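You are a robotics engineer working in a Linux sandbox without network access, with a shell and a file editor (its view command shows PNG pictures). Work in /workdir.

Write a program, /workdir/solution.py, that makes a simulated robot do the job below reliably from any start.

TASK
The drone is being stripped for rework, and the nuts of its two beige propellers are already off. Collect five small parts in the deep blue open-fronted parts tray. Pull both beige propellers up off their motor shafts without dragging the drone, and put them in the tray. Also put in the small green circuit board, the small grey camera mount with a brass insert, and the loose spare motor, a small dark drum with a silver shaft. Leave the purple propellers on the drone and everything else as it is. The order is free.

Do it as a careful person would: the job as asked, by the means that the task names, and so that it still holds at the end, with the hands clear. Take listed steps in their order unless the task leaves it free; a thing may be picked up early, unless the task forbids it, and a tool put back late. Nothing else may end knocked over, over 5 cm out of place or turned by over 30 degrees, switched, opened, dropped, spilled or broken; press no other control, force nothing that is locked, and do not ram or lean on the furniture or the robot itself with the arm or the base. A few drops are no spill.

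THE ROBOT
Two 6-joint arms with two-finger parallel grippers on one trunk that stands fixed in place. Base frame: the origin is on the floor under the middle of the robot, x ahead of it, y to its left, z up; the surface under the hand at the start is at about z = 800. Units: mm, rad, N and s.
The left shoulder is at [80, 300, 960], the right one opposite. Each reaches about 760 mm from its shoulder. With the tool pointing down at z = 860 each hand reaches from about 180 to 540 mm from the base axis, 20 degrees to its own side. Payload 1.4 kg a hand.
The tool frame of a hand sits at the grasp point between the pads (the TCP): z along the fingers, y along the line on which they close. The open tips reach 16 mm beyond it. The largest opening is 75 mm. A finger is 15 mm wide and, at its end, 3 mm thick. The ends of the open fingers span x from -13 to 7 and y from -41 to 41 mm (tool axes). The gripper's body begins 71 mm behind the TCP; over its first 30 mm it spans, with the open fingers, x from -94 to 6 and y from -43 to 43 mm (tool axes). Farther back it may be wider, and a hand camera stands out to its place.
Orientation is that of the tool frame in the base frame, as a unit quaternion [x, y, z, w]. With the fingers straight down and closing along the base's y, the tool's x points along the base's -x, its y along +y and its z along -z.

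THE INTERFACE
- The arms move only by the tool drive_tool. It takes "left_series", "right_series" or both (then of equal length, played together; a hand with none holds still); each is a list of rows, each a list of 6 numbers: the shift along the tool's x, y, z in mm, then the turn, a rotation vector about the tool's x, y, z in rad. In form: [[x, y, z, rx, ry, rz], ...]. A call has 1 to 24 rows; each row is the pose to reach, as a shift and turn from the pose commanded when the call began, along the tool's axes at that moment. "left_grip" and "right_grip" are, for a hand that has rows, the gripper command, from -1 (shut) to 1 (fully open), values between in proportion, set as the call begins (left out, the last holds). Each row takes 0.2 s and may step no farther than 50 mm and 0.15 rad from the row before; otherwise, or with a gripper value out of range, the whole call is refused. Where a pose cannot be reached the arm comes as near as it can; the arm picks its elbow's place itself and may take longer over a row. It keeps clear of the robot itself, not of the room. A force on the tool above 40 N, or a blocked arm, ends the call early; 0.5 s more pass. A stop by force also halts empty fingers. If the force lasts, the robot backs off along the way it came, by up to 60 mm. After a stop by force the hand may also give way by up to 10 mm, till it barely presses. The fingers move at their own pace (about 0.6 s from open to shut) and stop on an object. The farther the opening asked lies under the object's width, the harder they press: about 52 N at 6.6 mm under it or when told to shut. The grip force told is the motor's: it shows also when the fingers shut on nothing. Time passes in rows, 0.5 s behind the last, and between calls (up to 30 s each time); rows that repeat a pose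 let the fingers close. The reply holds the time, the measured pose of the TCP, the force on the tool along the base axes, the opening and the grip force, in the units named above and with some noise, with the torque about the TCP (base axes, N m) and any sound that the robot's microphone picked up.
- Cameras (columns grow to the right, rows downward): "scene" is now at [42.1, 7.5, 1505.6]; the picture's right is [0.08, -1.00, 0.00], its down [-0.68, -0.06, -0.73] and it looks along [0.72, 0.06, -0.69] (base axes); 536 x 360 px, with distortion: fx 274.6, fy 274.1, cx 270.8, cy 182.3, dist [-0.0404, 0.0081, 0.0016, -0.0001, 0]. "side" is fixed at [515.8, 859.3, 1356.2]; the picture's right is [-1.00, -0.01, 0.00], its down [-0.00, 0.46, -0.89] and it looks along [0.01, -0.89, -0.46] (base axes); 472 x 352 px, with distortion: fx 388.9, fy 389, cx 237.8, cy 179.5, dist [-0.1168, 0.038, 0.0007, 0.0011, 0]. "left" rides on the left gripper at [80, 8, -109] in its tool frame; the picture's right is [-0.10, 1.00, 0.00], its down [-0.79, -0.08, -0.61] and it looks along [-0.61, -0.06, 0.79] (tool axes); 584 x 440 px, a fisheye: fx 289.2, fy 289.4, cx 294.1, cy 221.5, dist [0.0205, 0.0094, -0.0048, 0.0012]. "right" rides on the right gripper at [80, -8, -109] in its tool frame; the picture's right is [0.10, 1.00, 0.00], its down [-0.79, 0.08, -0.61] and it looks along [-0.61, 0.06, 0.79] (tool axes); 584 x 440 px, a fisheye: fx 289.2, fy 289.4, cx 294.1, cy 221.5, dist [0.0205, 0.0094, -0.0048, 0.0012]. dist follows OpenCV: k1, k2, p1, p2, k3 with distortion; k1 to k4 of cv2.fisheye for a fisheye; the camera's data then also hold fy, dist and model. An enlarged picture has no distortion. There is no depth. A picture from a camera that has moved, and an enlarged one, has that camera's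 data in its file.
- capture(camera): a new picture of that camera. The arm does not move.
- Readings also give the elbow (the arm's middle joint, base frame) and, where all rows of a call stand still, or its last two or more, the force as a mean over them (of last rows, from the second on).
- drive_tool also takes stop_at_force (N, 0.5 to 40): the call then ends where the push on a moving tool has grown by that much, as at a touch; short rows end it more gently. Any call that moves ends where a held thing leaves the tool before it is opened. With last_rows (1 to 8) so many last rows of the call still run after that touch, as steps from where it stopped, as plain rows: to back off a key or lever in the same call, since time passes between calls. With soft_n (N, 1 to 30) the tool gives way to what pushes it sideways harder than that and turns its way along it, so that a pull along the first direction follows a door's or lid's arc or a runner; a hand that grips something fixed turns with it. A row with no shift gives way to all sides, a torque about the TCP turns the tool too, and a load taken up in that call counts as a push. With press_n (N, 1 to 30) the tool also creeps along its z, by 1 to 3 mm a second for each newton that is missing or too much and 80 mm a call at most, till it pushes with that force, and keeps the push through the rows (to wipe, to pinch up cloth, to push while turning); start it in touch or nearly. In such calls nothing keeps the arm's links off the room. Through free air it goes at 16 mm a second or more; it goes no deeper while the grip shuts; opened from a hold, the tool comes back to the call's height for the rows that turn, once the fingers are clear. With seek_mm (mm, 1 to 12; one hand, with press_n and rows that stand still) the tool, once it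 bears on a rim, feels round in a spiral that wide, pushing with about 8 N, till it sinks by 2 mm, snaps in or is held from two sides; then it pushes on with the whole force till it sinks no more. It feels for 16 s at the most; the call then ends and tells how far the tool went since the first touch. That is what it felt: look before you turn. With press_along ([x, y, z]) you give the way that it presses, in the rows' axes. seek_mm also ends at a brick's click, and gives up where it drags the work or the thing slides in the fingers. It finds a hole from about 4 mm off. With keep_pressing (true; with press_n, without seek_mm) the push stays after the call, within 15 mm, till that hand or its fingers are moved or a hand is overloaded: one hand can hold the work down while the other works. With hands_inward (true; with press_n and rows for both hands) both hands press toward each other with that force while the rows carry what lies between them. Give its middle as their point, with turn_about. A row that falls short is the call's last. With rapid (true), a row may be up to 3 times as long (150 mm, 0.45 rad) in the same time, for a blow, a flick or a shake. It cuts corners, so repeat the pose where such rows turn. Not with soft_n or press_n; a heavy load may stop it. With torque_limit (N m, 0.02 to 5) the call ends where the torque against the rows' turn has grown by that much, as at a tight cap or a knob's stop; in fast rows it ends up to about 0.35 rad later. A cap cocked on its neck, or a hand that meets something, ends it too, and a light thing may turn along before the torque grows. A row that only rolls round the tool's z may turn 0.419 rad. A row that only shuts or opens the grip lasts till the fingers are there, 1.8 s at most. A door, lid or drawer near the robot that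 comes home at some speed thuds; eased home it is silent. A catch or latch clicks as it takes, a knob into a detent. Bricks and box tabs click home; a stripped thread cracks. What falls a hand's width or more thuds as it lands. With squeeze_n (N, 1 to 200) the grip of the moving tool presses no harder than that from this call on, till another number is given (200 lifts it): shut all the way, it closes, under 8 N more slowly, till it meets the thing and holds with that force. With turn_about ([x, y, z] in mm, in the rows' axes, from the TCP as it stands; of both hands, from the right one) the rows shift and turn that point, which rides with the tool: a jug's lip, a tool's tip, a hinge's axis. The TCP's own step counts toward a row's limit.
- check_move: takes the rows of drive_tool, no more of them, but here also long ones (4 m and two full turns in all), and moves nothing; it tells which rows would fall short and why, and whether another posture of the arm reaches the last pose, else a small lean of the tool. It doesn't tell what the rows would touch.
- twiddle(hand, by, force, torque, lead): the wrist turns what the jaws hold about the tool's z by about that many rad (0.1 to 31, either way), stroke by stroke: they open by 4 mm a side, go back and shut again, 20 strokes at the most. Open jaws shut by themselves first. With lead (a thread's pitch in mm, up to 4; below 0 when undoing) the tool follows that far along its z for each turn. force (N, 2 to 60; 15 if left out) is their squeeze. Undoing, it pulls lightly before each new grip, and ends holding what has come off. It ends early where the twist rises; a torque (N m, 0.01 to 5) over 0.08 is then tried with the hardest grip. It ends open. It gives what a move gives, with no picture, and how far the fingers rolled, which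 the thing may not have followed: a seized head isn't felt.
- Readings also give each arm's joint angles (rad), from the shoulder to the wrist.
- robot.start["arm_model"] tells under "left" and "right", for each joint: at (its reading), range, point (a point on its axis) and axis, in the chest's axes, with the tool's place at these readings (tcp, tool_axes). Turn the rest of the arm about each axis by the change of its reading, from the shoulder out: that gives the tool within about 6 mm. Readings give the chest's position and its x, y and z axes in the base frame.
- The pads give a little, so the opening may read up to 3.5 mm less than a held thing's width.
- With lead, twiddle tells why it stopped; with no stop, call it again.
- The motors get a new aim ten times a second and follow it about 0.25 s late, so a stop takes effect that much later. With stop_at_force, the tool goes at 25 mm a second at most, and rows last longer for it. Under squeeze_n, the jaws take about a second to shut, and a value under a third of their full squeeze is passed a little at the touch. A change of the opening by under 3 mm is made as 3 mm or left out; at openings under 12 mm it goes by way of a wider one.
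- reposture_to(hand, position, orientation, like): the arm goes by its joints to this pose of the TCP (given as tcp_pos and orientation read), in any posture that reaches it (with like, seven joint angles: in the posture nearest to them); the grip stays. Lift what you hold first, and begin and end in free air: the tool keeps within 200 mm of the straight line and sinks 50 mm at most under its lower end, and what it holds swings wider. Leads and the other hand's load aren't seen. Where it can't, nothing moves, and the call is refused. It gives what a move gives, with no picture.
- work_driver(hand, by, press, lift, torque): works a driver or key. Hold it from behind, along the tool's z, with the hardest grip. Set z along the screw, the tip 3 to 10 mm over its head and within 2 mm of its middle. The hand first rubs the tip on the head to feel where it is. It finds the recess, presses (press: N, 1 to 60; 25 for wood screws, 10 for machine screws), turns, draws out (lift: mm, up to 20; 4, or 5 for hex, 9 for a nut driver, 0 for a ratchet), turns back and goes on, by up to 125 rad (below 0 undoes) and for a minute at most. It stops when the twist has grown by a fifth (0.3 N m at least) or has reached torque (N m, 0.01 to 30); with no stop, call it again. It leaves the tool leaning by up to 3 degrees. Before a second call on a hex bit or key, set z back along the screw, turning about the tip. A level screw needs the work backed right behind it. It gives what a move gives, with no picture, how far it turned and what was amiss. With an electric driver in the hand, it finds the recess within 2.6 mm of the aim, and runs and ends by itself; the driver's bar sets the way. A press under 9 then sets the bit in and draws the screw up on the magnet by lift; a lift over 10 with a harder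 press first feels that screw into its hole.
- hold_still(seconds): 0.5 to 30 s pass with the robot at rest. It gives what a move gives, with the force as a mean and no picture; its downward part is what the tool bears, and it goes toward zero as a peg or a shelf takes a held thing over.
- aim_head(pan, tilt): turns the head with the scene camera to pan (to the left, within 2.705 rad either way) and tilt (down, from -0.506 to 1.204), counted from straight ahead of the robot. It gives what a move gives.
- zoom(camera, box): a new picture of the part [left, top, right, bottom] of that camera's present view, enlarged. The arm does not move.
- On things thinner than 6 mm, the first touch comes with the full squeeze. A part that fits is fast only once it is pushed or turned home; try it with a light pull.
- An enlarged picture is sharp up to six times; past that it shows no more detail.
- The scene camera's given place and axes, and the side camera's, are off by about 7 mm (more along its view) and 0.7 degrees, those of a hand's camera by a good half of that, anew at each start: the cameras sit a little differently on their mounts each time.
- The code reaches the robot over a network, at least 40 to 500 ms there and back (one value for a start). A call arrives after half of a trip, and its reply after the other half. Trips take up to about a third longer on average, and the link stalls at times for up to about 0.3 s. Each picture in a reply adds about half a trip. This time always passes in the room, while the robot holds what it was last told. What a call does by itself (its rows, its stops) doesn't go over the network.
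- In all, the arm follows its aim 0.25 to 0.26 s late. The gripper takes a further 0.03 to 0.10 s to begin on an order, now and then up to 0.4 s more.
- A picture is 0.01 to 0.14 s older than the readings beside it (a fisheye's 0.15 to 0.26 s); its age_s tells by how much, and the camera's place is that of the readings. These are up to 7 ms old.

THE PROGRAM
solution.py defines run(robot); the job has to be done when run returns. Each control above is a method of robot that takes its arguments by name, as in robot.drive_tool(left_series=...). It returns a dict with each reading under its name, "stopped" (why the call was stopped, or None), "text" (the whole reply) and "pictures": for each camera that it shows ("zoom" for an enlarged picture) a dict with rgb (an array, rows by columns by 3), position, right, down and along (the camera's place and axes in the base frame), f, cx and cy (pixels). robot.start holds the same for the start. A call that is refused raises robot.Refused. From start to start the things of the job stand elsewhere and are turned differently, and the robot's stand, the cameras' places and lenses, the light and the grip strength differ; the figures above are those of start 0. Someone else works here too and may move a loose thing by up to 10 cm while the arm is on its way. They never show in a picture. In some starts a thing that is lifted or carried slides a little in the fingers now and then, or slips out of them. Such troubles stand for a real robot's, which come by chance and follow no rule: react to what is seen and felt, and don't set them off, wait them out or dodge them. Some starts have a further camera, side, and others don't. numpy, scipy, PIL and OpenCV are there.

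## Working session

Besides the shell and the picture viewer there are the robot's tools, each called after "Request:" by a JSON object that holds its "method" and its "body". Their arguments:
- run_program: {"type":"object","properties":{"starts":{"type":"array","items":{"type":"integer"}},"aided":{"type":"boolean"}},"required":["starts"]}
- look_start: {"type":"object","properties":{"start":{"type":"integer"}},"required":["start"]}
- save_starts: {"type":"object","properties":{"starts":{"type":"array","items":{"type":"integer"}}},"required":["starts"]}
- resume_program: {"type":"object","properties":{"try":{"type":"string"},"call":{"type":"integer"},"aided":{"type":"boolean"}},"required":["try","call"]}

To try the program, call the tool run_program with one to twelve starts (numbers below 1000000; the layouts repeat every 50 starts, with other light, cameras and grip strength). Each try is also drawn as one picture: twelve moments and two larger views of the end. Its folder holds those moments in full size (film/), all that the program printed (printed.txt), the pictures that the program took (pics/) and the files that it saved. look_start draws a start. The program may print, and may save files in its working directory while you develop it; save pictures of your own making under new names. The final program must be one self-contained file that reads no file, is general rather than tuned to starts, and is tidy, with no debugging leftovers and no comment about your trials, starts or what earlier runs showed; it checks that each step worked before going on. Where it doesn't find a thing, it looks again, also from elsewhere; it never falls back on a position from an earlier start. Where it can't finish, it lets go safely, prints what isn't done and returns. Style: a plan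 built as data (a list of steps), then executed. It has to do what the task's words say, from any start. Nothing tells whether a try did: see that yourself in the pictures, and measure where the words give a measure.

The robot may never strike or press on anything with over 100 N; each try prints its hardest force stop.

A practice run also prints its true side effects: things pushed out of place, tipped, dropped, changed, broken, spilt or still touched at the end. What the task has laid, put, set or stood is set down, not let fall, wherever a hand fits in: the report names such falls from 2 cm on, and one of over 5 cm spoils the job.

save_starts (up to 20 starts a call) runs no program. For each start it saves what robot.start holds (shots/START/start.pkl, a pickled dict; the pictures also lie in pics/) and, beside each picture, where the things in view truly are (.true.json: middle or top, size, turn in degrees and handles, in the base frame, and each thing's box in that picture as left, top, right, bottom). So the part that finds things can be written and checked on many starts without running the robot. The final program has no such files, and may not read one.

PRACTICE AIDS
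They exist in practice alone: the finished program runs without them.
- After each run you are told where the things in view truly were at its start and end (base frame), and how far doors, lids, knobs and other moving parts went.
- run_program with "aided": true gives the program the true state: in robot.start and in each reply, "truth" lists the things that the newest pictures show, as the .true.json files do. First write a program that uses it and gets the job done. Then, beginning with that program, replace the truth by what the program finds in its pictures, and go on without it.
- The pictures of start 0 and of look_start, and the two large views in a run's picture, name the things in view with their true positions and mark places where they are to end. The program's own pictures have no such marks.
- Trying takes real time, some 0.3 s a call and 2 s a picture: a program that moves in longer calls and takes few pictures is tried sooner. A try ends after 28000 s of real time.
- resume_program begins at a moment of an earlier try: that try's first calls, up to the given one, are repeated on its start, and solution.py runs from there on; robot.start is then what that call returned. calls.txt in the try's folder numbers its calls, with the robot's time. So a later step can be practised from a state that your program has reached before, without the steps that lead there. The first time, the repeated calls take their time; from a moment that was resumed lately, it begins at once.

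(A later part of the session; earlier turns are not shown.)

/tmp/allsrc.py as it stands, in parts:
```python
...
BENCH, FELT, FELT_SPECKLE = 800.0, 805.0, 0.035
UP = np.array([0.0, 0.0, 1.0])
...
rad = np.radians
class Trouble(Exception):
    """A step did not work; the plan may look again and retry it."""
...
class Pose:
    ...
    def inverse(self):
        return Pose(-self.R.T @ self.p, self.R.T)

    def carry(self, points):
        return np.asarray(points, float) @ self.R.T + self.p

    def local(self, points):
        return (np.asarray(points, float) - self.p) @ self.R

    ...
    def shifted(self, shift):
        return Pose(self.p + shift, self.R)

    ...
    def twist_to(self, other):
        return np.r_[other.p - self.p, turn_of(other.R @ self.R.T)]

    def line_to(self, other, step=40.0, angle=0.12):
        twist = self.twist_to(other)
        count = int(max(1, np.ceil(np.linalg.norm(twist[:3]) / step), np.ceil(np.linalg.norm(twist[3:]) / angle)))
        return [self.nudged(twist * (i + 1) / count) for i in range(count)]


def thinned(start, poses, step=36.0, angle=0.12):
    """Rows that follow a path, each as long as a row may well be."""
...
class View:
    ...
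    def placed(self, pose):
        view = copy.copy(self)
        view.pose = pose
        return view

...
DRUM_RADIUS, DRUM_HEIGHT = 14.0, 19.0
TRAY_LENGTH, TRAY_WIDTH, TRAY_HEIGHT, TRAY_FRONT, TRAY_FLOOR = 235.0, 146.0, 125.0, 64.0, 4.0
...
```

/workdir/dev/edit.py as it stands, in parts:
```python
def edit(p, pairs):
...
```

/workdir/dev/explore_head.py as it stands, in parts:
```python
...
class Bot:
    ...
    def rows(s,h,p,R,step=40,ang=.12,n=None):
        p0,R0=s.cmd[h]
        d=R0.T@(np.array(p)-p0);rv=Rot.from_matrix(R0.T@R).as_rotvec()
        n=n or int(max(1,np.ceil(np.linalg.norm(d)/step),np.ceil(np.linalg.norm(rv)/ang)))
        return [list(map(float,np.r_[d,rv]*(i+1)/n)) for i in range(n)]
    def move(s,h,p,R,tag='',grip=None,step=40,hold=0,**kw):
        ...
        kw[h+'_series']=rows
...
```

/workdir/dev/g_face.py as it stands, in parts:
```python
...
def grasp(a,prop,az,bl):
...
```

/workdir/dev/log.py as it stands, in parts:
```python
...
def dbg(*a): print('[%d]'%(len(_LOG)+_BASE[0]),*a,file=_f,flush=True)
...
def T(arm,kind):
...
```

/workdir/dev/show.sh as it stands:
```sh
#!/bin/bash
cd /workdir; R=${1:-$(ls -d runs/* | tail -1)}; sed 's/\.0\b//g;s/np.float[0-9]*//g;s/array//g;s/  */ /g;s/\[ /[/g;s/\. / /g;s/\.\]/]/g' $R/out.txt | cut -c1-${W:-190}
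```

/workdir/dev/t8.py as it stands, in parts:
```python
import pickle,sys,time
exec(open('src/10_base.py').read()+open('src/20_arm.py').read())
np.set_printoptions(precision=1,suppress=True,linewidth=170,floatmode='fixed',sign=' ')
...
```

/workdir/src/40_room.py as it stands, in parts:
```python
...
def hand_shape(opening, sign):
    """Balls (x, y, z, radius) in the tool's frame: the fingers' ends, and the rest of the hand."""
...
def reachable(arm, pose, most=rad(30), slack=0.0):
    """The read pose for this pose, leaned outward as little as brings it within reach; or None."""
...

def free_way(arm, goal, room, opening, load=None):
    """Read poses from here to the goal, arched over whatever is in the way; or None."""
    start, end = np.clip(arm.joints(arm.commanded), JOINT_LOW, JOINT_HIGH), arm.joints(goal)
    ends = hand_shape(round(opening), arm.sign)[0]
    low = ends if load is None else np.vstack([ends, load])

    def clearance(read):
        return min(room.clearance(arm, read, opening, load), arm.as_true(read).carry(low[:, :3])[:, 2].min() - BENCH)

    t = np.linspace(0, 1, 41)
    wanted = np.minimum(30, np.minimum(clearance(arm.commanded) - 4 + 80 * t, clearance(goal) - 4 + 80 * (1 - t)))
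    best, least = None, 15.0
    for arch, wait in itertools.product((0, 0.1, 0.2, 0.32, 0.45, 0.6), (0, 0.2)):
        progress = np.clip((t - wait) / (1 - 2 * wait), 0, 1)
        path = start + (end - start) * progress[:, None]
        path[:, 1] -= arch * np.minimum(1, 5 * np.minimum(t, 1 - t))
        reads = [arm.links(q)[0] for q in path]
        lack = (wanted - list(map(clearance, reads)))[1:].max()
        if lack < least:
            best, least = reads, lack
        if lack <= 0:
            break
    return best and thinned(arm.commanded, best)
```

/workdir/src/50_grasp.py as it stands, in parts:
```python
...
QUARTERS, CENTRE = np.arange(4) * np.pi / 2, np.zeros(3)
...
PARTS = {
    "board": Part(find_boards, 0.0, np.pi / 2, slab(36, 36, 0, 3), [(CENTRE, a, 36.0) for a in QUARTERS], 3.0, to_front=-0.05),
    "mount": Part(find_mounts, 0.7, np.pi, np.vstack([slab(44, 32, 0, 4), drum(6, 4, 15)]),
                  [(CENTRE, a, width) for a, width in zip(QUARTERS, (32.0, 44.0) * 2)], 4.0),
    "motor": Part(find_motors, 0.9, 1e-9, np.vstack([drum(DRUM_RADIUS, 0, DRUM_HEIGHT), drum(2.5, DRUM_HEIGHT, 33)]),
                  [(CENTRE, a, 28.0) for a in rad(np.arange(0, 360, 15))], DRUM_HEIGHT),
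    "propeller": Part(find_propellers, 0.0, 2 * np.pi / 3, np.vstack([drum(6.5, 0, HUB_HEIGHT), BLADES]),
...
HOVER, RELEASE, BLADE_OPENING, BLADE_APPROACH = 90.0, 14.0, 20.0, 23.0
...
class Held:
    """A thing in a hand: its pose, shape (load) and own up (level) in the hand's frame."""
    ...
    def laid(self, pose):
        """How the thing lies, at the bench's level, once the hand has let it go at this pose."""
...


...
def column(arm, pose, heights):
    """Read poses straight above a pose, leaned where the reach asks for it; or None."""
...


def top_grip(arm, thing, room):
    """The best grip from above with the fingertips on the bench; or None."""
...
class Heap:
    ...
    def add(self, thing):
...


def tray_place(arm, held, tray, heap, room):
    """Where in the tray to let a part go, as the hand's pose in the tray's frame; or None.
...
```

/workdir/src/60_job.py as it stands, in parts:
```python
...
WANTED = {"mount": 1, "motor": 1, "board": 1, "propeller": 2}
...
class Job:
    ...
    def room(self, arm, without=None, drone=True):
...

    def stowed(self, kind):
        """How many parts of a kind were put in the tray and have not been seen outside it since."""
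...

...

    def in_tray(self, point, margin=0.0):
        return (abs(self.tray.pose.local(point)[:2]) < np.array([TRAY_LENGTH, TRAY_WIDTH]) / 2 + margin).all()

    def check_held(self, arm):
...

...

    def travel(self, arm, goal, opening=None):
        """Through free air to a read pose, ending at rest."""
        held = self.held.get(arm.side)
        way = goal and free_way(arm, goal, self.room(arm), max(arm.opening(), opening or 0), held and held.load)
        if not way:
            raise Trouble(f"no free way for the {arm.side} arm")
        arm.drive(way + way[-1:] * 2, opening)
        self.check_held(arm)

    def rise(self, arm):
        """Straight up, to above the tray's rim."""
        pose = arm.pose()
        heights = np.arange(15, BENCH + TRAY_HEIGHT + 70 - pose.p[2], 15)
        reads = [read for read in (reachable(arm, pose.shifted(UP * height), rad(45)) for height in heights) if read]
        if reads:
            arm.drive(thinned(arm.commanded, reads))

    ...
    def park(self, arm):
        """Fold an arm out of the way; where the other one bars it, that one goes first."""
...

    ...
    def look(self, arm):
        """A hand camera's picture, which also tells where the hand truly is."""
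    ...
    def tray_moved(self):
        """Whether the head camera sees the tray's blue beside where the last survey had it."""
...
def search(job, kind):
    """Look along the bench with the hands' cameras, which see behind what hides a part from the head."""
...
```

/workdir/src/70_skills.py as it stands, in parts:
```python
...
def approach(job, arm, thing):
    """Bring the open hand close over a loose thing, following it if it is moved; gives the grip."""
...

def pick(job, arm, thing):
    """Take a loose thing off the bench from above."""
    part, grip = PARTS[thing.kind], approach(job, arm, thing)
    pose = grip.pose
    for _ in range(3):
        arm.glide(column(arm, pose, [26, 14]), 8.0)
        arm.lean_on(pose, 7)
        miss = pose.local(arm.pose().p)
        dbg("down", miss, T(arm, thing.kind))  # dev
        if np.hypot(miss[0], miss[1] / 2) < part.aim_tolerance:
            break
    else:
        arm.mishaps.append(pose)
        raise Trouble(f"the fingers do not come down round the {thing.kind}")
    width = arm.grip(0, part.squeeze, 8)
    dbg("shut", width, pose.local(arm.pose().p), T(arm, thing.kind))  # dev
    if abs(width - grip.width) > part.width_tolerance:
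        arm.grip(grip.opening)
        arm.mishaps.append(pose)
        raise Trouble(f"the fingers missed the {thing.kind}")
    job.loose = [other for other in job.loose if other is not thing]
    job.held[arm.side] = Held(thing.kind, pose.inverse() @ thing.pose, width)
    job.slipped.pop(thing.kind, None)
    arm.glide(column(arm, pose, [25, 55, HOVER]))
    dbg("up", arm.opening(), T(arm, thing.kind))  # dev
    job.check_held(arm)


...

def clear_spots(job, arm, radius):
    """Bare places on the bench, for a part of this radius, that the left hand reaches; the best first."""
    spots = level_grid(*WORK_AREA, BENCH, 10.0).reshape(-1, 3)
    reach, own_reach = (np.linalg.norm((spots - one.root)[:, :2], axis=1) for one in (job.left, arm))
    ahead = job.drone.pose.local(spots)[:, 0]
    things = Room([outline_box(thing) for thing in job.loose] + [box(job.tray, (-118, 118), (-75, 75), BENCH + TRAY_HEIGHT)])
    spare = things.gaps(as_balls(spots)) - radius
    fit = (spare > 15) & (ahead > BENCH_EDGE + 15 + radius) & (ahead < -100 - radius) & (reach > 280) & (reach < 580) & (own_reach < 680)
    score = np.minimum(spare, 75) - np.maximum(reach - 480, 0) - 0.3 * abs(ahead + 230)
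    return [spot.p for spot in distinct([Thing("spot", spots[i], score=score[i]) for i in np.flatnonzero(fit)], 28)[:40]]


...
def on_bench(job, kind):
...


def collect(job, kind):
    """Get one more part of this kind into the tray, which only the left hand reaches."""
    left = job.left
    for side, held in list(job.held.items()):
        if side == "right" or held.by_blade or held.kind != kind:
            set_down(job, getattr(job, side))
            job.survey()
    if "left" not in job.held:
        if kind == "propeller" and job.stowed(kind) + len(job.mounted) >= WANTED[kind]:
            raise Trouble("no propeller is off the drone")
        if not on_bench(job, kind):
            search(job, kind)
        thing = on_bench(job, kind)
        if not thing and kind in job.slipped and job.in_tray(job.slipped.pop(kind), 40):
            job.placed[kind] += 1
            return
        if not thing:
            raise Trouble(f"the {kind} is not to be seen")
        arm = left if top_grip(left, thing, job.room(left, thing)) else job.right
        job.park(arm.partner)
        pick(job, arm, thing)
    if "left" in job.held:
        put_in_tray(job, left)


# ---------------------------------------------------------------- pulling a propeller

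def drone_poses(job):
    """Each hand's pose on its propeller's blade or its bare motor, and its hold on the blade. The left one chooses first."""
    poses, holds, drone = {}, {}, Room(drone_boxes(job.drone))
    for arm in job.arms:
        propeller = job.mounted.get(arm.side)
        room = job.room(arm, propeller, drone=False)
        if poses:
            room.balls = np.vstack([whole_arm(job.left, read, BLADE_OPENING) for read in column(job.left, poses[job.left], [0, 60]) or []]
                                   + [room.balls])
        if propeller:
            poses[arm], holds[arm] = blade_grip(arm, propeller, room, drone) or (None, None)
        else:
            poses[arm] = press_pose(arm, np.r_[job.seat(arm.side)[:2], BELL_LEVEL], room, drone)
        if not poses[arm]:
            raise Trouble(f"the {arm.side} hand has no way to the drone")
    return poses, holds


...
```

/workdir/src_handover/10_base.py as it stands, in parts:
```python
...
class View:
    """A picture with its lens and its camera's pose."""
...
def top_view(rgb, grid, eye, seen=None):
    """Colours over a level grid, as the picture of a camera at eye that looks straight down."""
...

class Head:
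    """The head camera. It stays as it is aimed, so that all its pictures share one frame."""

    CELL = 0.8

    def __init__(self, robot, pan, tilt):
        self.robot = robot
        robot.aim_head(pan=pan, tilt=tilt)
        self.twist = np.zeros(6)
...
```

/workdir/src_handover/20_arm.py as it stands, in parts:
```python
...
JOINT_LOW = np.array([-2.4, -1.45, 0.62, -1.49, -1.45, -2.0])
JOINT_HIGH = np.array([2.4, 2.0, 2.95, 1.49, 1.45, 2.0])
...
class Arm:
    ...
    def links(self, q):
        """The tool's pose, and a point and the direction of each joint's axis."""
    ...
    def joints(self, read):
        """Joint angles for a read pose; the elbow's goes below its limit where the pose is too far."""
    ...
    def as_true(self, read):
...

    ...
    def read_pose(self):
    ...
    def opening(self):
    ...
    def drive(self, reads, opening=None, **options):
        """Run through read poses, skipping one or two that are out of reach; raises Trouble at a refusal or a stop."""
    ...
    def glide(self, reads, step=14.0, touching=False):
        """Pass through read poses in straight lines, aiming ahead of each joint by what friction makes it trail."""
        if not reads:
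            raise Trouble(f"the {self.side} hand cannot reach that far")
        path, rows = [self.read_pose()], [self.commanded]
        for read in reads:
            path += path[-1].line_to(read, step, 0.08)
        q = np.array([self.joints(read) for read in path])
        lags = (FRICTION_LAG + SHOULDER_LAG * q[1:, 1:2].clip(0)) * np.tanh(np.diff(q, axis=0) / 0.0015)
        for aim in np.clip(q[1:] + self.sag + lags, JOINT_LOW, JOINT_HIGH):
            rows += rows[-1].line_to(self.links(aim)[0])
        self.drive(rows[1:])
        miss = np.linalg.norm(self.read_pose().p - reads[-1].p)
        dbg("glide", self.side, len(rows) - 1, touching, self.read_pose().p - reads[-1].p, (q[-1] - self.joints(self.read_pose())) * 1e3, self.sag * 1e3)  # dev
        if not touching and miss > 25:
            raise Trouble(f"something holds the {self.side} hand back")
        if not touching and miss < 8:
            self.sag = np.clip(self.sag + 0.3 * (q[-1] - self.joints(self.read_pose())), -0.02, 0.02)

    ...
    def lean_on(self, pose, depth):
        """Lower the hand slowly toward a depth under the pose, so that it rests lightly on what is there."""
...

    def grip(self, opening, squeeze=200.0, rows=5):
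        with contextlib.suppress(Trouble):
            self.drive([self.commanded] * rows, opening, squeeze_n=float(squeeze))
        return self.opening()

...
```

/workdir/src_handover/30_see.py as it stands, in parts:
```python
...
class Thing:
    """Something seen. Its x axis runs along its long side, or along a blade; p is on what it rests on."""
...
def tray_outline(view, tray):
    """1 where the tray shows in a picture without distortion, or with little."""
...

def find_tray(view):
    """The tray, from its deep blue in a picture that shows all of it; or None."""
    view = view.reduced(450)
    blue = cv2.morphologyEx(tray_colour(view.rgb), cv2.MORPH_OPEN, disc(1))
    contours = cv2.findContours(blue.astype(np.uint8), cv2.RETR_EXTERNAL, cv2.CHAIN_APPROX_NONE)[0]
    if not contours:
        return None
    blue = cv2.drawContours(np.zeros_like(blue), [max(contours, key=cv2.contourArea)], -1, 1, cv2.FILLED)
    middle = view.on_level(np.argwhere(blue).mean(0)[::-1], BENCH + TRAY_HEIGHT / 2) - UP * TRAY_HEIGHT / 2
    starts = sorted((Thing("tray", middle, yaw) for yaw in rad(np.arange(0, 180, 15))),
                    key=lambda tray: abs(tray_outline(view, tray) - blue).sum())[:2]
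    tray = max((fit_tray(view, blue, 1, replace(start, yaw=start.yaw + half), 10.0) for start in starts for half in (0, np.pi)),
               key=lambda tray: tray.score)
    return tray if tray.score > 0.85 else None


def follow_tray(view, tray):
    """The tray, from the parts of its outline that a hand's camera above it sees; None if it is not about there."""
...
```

```bash
cd /workdir; cat > /tmp/e.py <<'E'
exec(open('/workdir/dev/edit.py').read())
edit('src/40_room.py',[
(('def free_way(',None),'''def free_way(arm, start, goal, room, opening, load=None):
    """Read poses from one read pose to another, arched over whatever is in the way; or None."""
    first, last = np.clip(arm.joints(start), JOINT_LOW, JOINT_HIGH), arm.joints(goal)
    ends = hand_shape(round(opening), arm.sign)[0]
    low = ends if load is None else np.vstack([ends, load])

    def clearance(read):
        return min(room.clearance(arm, read, opening, load), arm.as_true(read).carry(low[:, :3])[:, 2].min() - BENCH)

    t = np.linspace(0, 1, 41)
    wanted = np.minimum(30, np.minimum(clearance(start) - 4 + 80 * t, clearance(goal) - 4 + 80 * (1 - t)))
    best, least = None, 15.0
    for arch, wait in itertools.product((0, 0.1, 0.2, 0.32, 0.45, 0.6), (0, 0.2)):
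        progress = np.clip((t - wait) / (1 - 2 * wait), 0, 1)
        path = first + (last - first) * progress[:, None]
        path[:, 1] -= arch * np.minimum(1, 5 * np.minimum(t, 1 - t))
        reads = [arm.links(q)[0] for q in path]
        lack = (wanted - list(map(clearance, reads)))[1:].max()
        if lack < least:
            best, least = reads, lack
        if lack <= 0:
            break
    return best and thinned(start, best)
''')])
edit('src/20_arm.py',[
("path += path[-1].line_to(read, step, 0.08)","path += path[-1].line_to(read, step, max(0.08, step / 320))"),
("rows += rows[-1].line_to(self.links(aim)[0])","rows += rows[-1].line_to(self.links(aim)[0], 48.0, 0.145)"),
('''    def grip(self,''','''    def relax(self):
        """Take the push off a hand that rests on something, or it would slide as soon as the fingers move."""
        self.drive(self.commanded.line_to(self.links(self.joints(self.read_pose()) + self.sag)[0].shifted(-1.5 * UP)))

    def grip(self,'''),
])
edit('src/60_job.py',[
(('    def travel(','    def rise('),'''    def way(self, arm, goal, opening=None):
        """Read poses through free air to a read pose; a load that is low down is first lifted straight up."""
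        held, pose = self.held.get(arm.side), arm.pose()
        heights = [height for height in (8, 25, 55, 90) if held and pose.p[2] + height < BENCH + 115]
        lift = column(arm, pose, heights) or []
        way = goal and free_way(arm, ([arm.commanded] + lift)[-1], goal, self.room(arm),
                                max(arm.opening(), opening or 0), held and held.load)
        if not way:
            raise Trouble(f"no free way for the {arm.side} arm")
        return [row for a, b in zip([arm.commanded] + lift, lift) for row in a.line_to(b)] + way

    def travel(self, arm, goal, opening=None):
        way = self.way(arm, goal, opening)
        arm.drive(way + way[-1:] * 2, opening)
        self.check_held(arm)

'''),
('''    def in_tray(self, point, margin=0.0):
        return (abs(self.tray.pose.local(point)[:2]) < np.array([TRAY_LENGTH, TRAY_WIDTH]) / 2 + margin).all()
''','''    def in_tray(self, points, margin=0.0):
        """Whether any of the points is over the tray."""
        return (abs(self.tray.pose.local(points)[..., :2]) < np.array([TRAY_LENGTH, TRAY_WIDTH]) / 2 + margin).all(-1).any()
'''),
])
edit('src/70_skills.py',[
('''def pick(job, arm, thing):
    """Take a loose thing off the bench from above."""
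    part, grip = PARTS[thing.kind], approach(job, arm, thing)
    pose = grip.pose
''','''def grasp(job, arm, thing, grip):
    """Lower the open hand round a loose thing and shut it."""
    part, pose = PARTS[thing.kind], grip.pose
'''),
('''        arm.lean_on(pose, 7)
        miss =''','''        arm.lean_on(pose, 7)
        dbg("lean", pose.local(arm.pose().p))  # dev
        arm.relax()
        miss ='''),
(('''    arm.glide(column(arm, pose, [25, 55, HOVER]))
    dbg("up"''','def clear_spots'),'''

def tray_spot(job, held):
    place = tray_place(job.left, held, job.tray, job.heap, job.room(job.left))
    if not place:
        raise Trouble("no room for the hand in the tray")
    return place


def put_in_tray(job, place):
    """Carry what the left hand holds up to the tray, see that the tray is still there, and set it down inside."""
    arm, held, pose = job.left, job.held["left"], job.tray.pose @ place
    above = TRAY_HEIGHT + 30
    way = job.way(arm, reachable(arm, pose.shifted(above * UP)))
    outside = list(itertools.takewhile(
        lambda read: read.p[2] < BENCH + 60 or not job.in_tray(arm.as_true(read).carry(held.pose.p), 30), way[:-1]))
    dbg("tray", place.p, "tilt", np.degrees(np.arccos(min(1, (place.R @ held.level)[2]))).round(), "rows", len(outside), len(way), "t", arm.reply["clock"])  # dev
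    arm.drive(outside)
    job.check_held(arm)
    if job.tray_moved() and job.tray_doubts < 2:
        job.tray_doubts += 1
        raise Trouble("the tray does not seem to be where it was")
    job.tray_doubts = 0
    arm.glide(way[len(outside):] + way[-1:] + (column(arm, pose, [130, 98, 66, 36]) or []), 38.0)
    dbg("in", pose.twist_to(arm.pose()) * [1, 1, 1, 57, 57, 57], arm.opening(), "t", arm.reply["clock"], T(arm, held.kind))  # dev
    arm.glide(column(arm, pose, [20, 10]))
    arm.lean_on(pose, 3)
    dbg("placed", pose.twist_to(arm.pose()) * [1, 1, 1, 57, 57, 57], arm.opening(), T(arm, held.kind))  # dev
    job.check_held(arm)
    arm.grip(held.width + RELEASE)
    del job.held["left"]
    job.heap.add(held.laid(place))
    job.placed[held.kind] += 1
    arm.glide(column(arm, pose, [25, 50, 85, 120, above]))
    dbg("out", T(arm, held.kind))  # dev
    job.look(arm)


'''),
(('''    if "left" not in job.held:
        if kind''','# ---------------------------------------------------------------- pulling'),'''    if "left" in job.held:
        return put_in_tray(job, tray_spot(job, job.held["left"]))
    if kind == "propeller" and job.stowed(kind) + len(job.mounted) >= WANTED[kind]:
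        raise Trouble("no propeller is off the drone")
    if not on_bench(job, kind):
        search(job, kind)
    thing = on_bench(job, kind)
    if not thing and kind in job.slipped and job.in_tray(job.slipped.pop(kind), 40):
        job.placed[kind] += 1
    elif not thing:
        raise Trouble(f"the {kind} is not to be seen")
    elif top_grip(left, thing, job.room(left, thing)):
        job.park(job.right)
        grip = approach(job, left, thing)
        place = tray_spot(job, Held(kind, grip.pose.inverse() @ thing.pose, grip.width))
        grasp(job, left, thing, grip)
        put_in_tray(job, place)
    else:
        job.park(left)
        grasp(job, job.right, thing, approach(job, job.right, thing))


'''),
])
edit('src/50_grasp.py',[("[(CENTRE, a, 28.0) for a in rad(np.arange(0, 360, 15))], DRUM_HEIGHT),","[(CENTRE, a, 28.0) for a in rad(np.arange(0, 360, 15))], DRUM_HEIGHT, squeeze=45.0),")])
E
python3 /tmp/e.py; dev/build.sh; grep -n "follow_tray\|top_view\|stiffness\|counted" src/*.py
```

```text
src/10_base.py:198:def top_view(rgb, grid, eye, seen=None):
src/10_base.py:253:        return top_view((total + 1e-3 * rough) / (weights[..., None] + 1e-3), grid, wide.pose.p)
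src/30_see.py:185:def fit_tray(view, blue, counted, start, step, stiffness=0.0):
src/30_see.py:186:    """Move a tray about till its outline best covers the blue; the score is the share of counted pixels that agree."""
src/30_see.py:191:        wrong = (abs(tray_outline(view, tray_at(x)) - blue) * counted).sum() / ((blue * counted).sum() + 1)
src/30_see.py:192:        return wrong + stiffness * ((x - first) ** 2).sum()
src/30_see.py:216:def follow_tray(view, tray):
src/30_see.py:220:    view = top_view(rgb, grid, view.pose.p, seen)
```

```bash
cd /workdir; cat > /tmp/e.py <<'E'
exec(open('/workdir/dev/edit.py').read())
edit('src/30_see.py',[(('def follow_tray(',None),''),
(('def fit_tray(','def find_tray('),'''def fit_tray(view, blue, start):
    """Move a tray about till its outline best covers the blue; the score is the share of pixels that agree."""
    def tray_at(x):
        return Thing("tray", np.array([x[0], x[1], BENCH]), x[2] / 100)

    first = np.r_[start.p[:2], start.yaw * 100]
    fit = minimize(lambda x: abs(tray_outline(view, tray_at(x)) - blue).sum() / (blue.sum() + 1), first, method="Nelder-Mead",
                   options=dict(initial_simplex=np.vstack([first, first + 10 * np.eye(3)]), xatol=0.2, fatol=1e-3))
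    return replace(tray_at(fit.x), score=1 - fit.fun)


'''),
("fit_tray(view, blue, 1, replace(start, yaw=start.yaw + half), 10.0)","fit_tray(view, blue, replace(start, yaw=start.yaw + half))")])
s=open('/workdir/src/30_see.py').read().rstrip('\n')+'\n';open('/workdir/src/30_see.py','w').write(s)
edit('src/10_base.py',[(('def top_view(','class Head'),'''def top_view(rgb, grid, eye):
    """Colours over a level grid, as the picture of a camera at eye that looks straight down."""
    cell, corner = grid[1, 0, 0] - grid[0, 0, 0], grid[-1, -1]
    return View({"rgb": np.clip(rgb, 0, 255).astype(np.uint8)[::-1, ::-1].copy(), "position": eye,
                 "right": [0, -1, 0], "down": [-1, 0, 0], "along": [0, 0, -1], "f": (eye[2] - corner[2]) / cell,
                 "cx": (corner[1] - eye[1]) / cell, "cy": (corner[0] - eye[0]) / cell})


''')])
E
python3 /tmp/e.py; dev/build.sh
for s in 52 57; do W=230 dev/show.sh runs/027_start$s | grep -B9 -A1 "cannot go that way" | head -14; echo; done; W=200 dev/show.sh runs/027_start53 | grep -B9 "something keeps" | head -24
```

```text
[110] lift [-2.9 -1.7 11.6 -1.9 6.9 -0.1] 0.8 T[643, -124, 851, -90, 8] T[717, -24, 853, 115, 0]
[111] lift [-2.5 -0 16 -1.3 4.7 0.1] 0.8 T[643, -124, 856, -90, 5] T[717, -24, 853, 115, 0]
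[112] lift [3.7 2.3 31.6 0.1 0.8 0.2] 0.8 T[650, -122, 872, -90, 1] T[717, -24, 853, 115, 0]
[113] glide right 3 False [-0.1 0.6 -0.9] [-1.5 -1.7 0.2 0.3 -2.1 -1.1] [1.3 -0.3 -0.9 2.6 4 0.9]
[114] glide left 1 True [-0.9 -0.6 1.6] [2.3 3.9 -4.7 3.2 4.8 -3.1] [-0.7 -5.8 0.8 -2.8 -0.2 0.5]
[114] eased [-0.9 -1.8 1.6 1 -1.4 0.8] T[667, 68, 842, -90, 0] T[717, -24, 853, 115, 0]
[116] TEXT left hand out of reach, approached as far as the arm can: row 5 (row 5: the arm would meet the other arm; short by 5 mm and 0 rad)
[117] TEXT left hand out of reach, approached as far as the arm can: row 1 (row 1: the arm would meet the other arm; short by 16 mm and 0 rad)
[118] TEXT left hand out of reach, approached as far as the arm can: row 1 (row 1: the arm would meet the other arm; short by 21 mm and 0 rad)
[118] TROUBLE the left arm cannot go that way
[131] survey [401.5 293 800 ] 90 0.98 ('propeller', ([649.9, 72.3, 838.5]), 3, 0.63)

[138] lift [-2.1 0.6 14.7 -0.9 5.1 0.1] 0.8 T[693, -123, 855, -91, 5] T[767, -23, 853, 115, 0]
[139] lift [2.2 1.9 26.4 -0 1.8 0.2] 0.8 T[697, -122, 867, -91, 2] T[767, -23, 853, 115, 0]
[140] lift [2.3 1.1 31.4 0.1 1 0.1] 0.8 T[697, -122, 872, -91, 1] T[767, -23, 853, 115, 0]
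[141] glide right 2 False [0.3 -0.3 -0.2] [0.2 -3.3 -3.8 16 -1.1 2.7] [0.2 -0 -1.6 0.3 -0.9 2 ]
[142] glide left 1 True [-0.4 -1.1 2.1] [2.1 0.9 7 -9.6 2.9 3.4] [-1 2.1 -5.3 -2.9 -4.3 3.3]
[142] eased [-0.4 -0.7 1.2 0.8 -1.1 1.1] T[717, 69, 842, -91, 0] T[767, -23, 853, 115, 0]
[144] TEXT left hand out of reach, approached as far as the arm can: row 3 (row 3: the arm would meet the other arm; short by 3 mm and 0 rad)
[145] TEXT left hand out of reach, approached as far as the arm can: row 1 (row 1: the arm would meet the other arm; short by 14 mm and 0.017 rad)
[146] TEXT left hand out of reach, approached as far as the arm can: row 1 (row 1: the arm would meet the other arm; short by 18 mm and 0.017 rad)
[146] TROUBLE the left arm cannot go that way
[159] STEP put the first propeller in the tray 255.2

[114] fix right [0.5 -0.2 1.1 -0 -0.1 0.1] 28
[115] glide right 3 False [-4.9 -2.3 -8.7] [0.9 5.9 -30.4 2.3 3.3 -5.4] [0.2 4.2 -11.2 4.7 0.8 -3 ]
[116] glide right 2 False [-4.4 -2.1 -8.8] [0.3 2.2 -26.6 5.1 0.7 -1.8] [0.2 4.2 -11.2 4.7 0.8 -3 ]
[117] glide right 2 False [-4.2 -2.4 -8.3] [1.2 3.4 -28.1 7 2.4 -1.7] [0.2 4.2 -11.2 4.7 0.8 -3 ]
[118] glide left 1 True [-0.9 -0.4 1.8] [2.4 3.1 -2.1 0.2 8.2 -1.6] [-0.1 2.5 -7.2 4.2 -2.6 0.4]
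[118] eased [-1.3 -1.3 0.8 0.6 -1.1 1.4] T[767, 118, 842, -91, 0] T[819, 28, 853, 116, 0]
[120] glide left 7 True [0.1 -1.3 -0.2] [1.9 -3.8 8.3 -6.9 1.3 1.8] [-0.1 2.5 -7.2 4.2 -2.6 0.4]
[121] glide left 7 False [0.5 1.6 -0.8] [-2.6 -2.1 1.1 0.4 0.2 0.6] [-0.1 2.5 -7.2 4.2 -2.6 0.4]
[121] released T[767, 118, 842, -91, 0] T[819, 28, 853, 116, 0]
[121] TROUBLE something keeps the right hand from the blade
--
[157] fix right [1.4 -0.7 0.7 -0 -0.2 -0 ] 38
[158] glide right 3 False [-3.9 -2.1 -9.2] [1.5 -0.7 -15.8 -7.6 0.7 0.6] [0.2 4.2 -11.2 4.7 0.8 -3 ]
[159] glide right 2 False [-2.5 -0.9 -5.4] [-0.5 -0.8 -12.8 2.8 -3 -2.3] [0.2 4.2 -11.2 4.7 0.8 -3 ]
[160] glide right 2 False [-2.4 -1.1 -5.3] [-0.1 -0.7 -12.5 2.5 -2.6 -2.1] [0.1 3.9 -15.1 5.5 -0.1 -3.7]
[161] glide left 1 True [-0.3 -0.7 2.2] [2.1 3.7 -5.8 9.9 5.5 -5.8] [-0.6 0.5 -8.4 0.4 -3.3 -0.8]
[161] eased [0.2 -2.4 2.2 0.5 -1.6 0.9] T[767, 117, 842, -93, 0] T[819, 28, 853, 116, 0]
[163] glide left 7 True [-1 -0.7 0.3] [2.2 2.9 -5.8 4.4 3.6 4.9] [-0.6 0.5 -8.4 0.4 -3.3 -0.8]
[164] glide left 7 False [-0.4 1.2 -0.3] [-1.4 3.4 -7.8 5.1 0.2 1.8] [-0.6 0.5 -8.4 0.4 -3.3 -0.8]
[164] released T[767, 117, 842, -94, 0] T[819, 28, 853, 116, 0]
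[164] TROUBLE something keeps the right hand from the blade
```

```bash
cd /workdir; W=170 dev/show.sh runs/027_start56 | grep -v glide | grep -B26 "does not come off" | head -60; W=200 dev/show.sh runs/027_start66 | grep -B7 -A3 STOPPED | head -14
```

```text
[162] fix right [-0.7 0 0.7 0 -0 -0.1] 170
[165] pressed -0.5 [3.7 0.3 -1.9 0.7 -1.2 0.2] [-0.5 0.9 -0 ] [0.6 0.3 -0.7]
[165] holding [-2.2, -0.8, 5.1] T[771, -75, 853, 117, 0]
[165] blade left [-20.1 28.1 6.3] pitch 16 x [0.4 -0.9 -0 ] gap 14
[168] fix left [-2.4 2.7 -1.5 0.4 0.4 0.4] 35
[170] nofix left
[172] at [0.7 0.4 0.6 -0.1 -0.2 0.4] T[717, 13, 842, -97, 0] T[771, -75, 853, 117, 0]
[173] shut 1.8 [1.5 -0 0.2 -0.5 -0.1 -0.3] T[718, 13, 843, -97, 0] T[772, -75, 853, 117, 0]
[174] lift [0 -0 -0.3 -0.9 0.3 0.3] 1.6 T[718, 13, 842, -97, 0] T[771, -75, 853, 117, 0]
[175] lift [-0.1 -0.2 -0 -1.4 1.3 0.3] 1.4 T[718, 13, 842, -97, 0] T[771, -75, 853, 117, 0]
[176] lift [-0.3 -0.3 0.6 -1.9 2.6 0.1] 1.3 T[718, 13, 842, -97, 0] T[771, -74, 853, 117, 0]
[177] lift [-1.1 -0.1 0.9 -2.4 3.7 0.4] 1.3 T[717, 13, 842, -97, 0] T[771, -74, 853, 118, 0]
[178] lift [-1.1 -0.1 0.7 -2.4 3.7 0.4] 1.3 T[717, 13, 842, -97, 0] T[771, -74, 853, 118, 0]
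[179] lift [-1.2 -0.2 0.7 -2.4 3.7 0.4] 1.3 T[717, 13, 842, -97, 0] T[771, -74, 853, 118, 0]
[180] lift [-1.2 -0.2 0.7 -2.4 3.6 0.3] 1.3 T[717, 13, 842, -97, 0] T[771, -74, 853, 118, 0]
[181] lift [-1.2 -0.2 0.7 -2.4 3.6 0.3] 1.3 T[717, 13, 842, -97, 0] T[771, -74, 853, 118, 0]
[182] lift [-1.2 -0.2 0.7 -2.5 3.8 0.3] 1.3 T[717, 13, 842, -97, 0] T[771, -74, 853, 118, 0]
[183] lift [-1.2 -0.2 0.8 -2.5 3.8 0.3] 1.3 T[717, 13, 842, -97, 0] T[771, -74, 853, 118, 0]
[184] lift [-1.4 -0.2 1.3 -2.4 3.9 0.3] 1.3 T[716, 13, 842, -97, 0] T[771, -74, 853, 118, 0]
[185] lift [-1.7 -0.7 2.6 -2.4 4.3 0.1] 1.1 T[716, 13, 843, -98, 0] T[771, -74, 854, 118, 0]
[186] lift [-1.5 0 3.8 -2.2 4.6 0.1] 1.1 T[716, 13, 844, -98, 1] T[771, -74, 854, 118, 1]
[187] lift [-1.4 0 6 -2.3 4.9 -0 ] 1.1 T[716, 12, 846, -98, 1] T[770, -74, 855, 118, 1]
[188] lift [-1.5 -0.5 7.5 -2.1 5.2 -0.1] 1.1 T[715, 12, 847, -98, 2] T[770, -75, 856, 118, 2]
[189] eased [0.3 -2.2 4 -2.1 4.9 -0.8] T[717, 13, 846, -98, 1] T[771, -75, 855, 118, 1]
[192] released T[717, 13, 842, -97, 0] T[771, -74, 853, 118, 0]
[194] released T[771, -74, 853, 118, 0]
[194] TROUBLE the left propeller does not come off
--
[220] fix right [-0.2 0.2 1.1 -0 -0.1 -0 ] 174
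[223] pressed 0.7 [4.6 0 -0.2 0.1 -1.4 -0.1] [-0.5 0.9 -0 ] [0.6 0.3 -0.7]
[223] holding [0.8, 0.4, 3.6] T[771, -74, 853, 118, 0]
[223] blade left [-20 28.1 6.3] pitch 16 x [0.4 -0.9 -0 ] gap 13
[226] fix left [-0.6 1 -1.1 0.1 0.1 0.1] 38
[228] nofix left
[230] at [-0.3 0.1 1.3 -0.2 -0.7 0.3] T[717, 14, 842, -97, 0] T[771, -74, 853, 118, 0]
[231] shut 1.8 [-0.2 0 -1.4 -0.3 -0.1 0.2] T[718, 14, 842, -97, 0] T[772, -73, 853, 117, 0]
[232] lift [0.6 0.3 1.2 -0.8 0.3 0.1] 1.6 T[718, 14, 842, -97, 0] T[772, -73, 853, 117, 0]
[233] lift [0.2 -0.4 0.9 -1.3 1.6 0.3] 1.6 T[718, 14, 842, -97, 0] T[772, -73, 853, 117, 0]
[234] lift [0.1 -1 1.4 -1.8 2.7 0.1] 1.4 T[718, 14, 842, -97, 0] T[772, -73, 853, 117, 0]
[235] lift [-0.5 -0.5 1.7 -2.2 3.7 0 ] 1.3 T[717, 14, 842, -97, 0] T[771, -73, 853, 118, 0]
[236] lift [-0.6 -0.5 1.7 -2.2 3.8 -0.1] 1.3 T[717, 14, 842, -97, 0] T[771, -73, 853, 118, 0]
[237] lift [-0.6 -0.5 1.7 -2.2 3.8 -0.1] 1.3 T[717, 14, 842, -97, 0] T[771, -73, 853, 118, 0]
[238] lift [-0.6 -0.5 1.7 -2.2 3.8 -0.1] 1.3 T[717, 14, 842, -97, 0] T[771, -73, 853, 118, 0]
[239] lift [-0.7 -0.5 1.6 -2.2 3.9 -0.1] 1.3 T[717, 14, 842, -97, 0] T[771, -73, 853, 118, 0]
[240] lift [-0.7 -0.5 1.6 -2.2 3.9 -0.1] 1.3 T[717, 14, 842, -97, 0] T[771, -73, 853, 118, 0]
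[241] lift [-0.7 -0.5 1.6 -2.2 3.9 -0.1] 1.3 T[717, 14, 842, -97, 0] T[771, -73, 853, 118, 0]
[242] lift [-0.9 -0.4 2.2 -2.2 4.2 -0.1] 1.3 T[716, 14, 842, -98, 0] T[771, -73, 853, 118, 0]
[243] lift [-1 0.6 2.5 -2.4 4.7 -0.2] 1.1 T[716, 14, 842, -98, 0] T[771, -73, 853, 118, 0]
[244] lift [-1.9 -0.4 4.5 -2.4 5.1 -0.4] 1.1 T[715, 14, 844, -98, 1] T[770, -73, 854, 118, 1]
[245] lift [-1.6 -0.1 6.3 -2.2 5.2 -0.4] 1.1 T[715, 13, 845, -98, 1] T[770, -73, 855, 118, 1]
[246] lift [-1.9 -0.6 8.3 -2.2 5.5 -0.5] 1.1 T[715, 13, 847, -98, 2] T[770, -73, 856, 118, 1]
[247] eased [-1.6 -2.5 2.8 -1.9 5 -0.9] T[717, 13, 845, -98, 1] T[771, -73, 855, 118, 1]
[250] released T[716, 14, 842, -97, 0] T[771, -73, 853, 118, 0]
[252] released T[771, -73, 853, 118, 0]
[252] TROUBLE the left propeller does not come off
[302] seen propeller (([0.9, -0.8, 0 ]), 0, 1.04)
[303] glide left 5 False [0.4 1.1 0.2] [-1 0.1 -1.1 5.2 2.6 -2.2] [-3.6 -2.1 2.8 -7.7 -4.3 -2.5]
[304] fix left [0.2 -0.3 -0.1 -0.1 0 -0 ] 184
[304] seen propeller (([0.4, 0.6, 0 ]), 0, 1.04)
[305] glide left 5 False [-0.3 -0.5 0.2] [1 2.4 -3 1.8 1.2 2.9] [-3.9 -2 2.5 -6.1 -3.5 -3.2]
[306] glide left 6 True [0.3 0.2 6.2] [-0.3 18 6.1 -21.2 0.7 3.9] [-3.6 -1.3 1.6 -5.6 -3.2 -2.3]
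[306] down [0.2 0.1 0.9] T[443, 426, 804, -75, 0]
[307] STOPPED stopped in row 1 (left hand): the force on the tool passed its limit at 40 N (the readings are from after the stop); the commanded pose is now the measured one
[307] TEXT stops so far: 1, the hardest at 40 N
[307] TEXT stopped in row 1 (left hand): the force on the tool passed its limit at 40 N (the readings are from after the stop); the commanded pose is now the measured one
[307] shut 6.1 [-6.6 -1 2.1] T[443, 422, 804, -81, 9]
```

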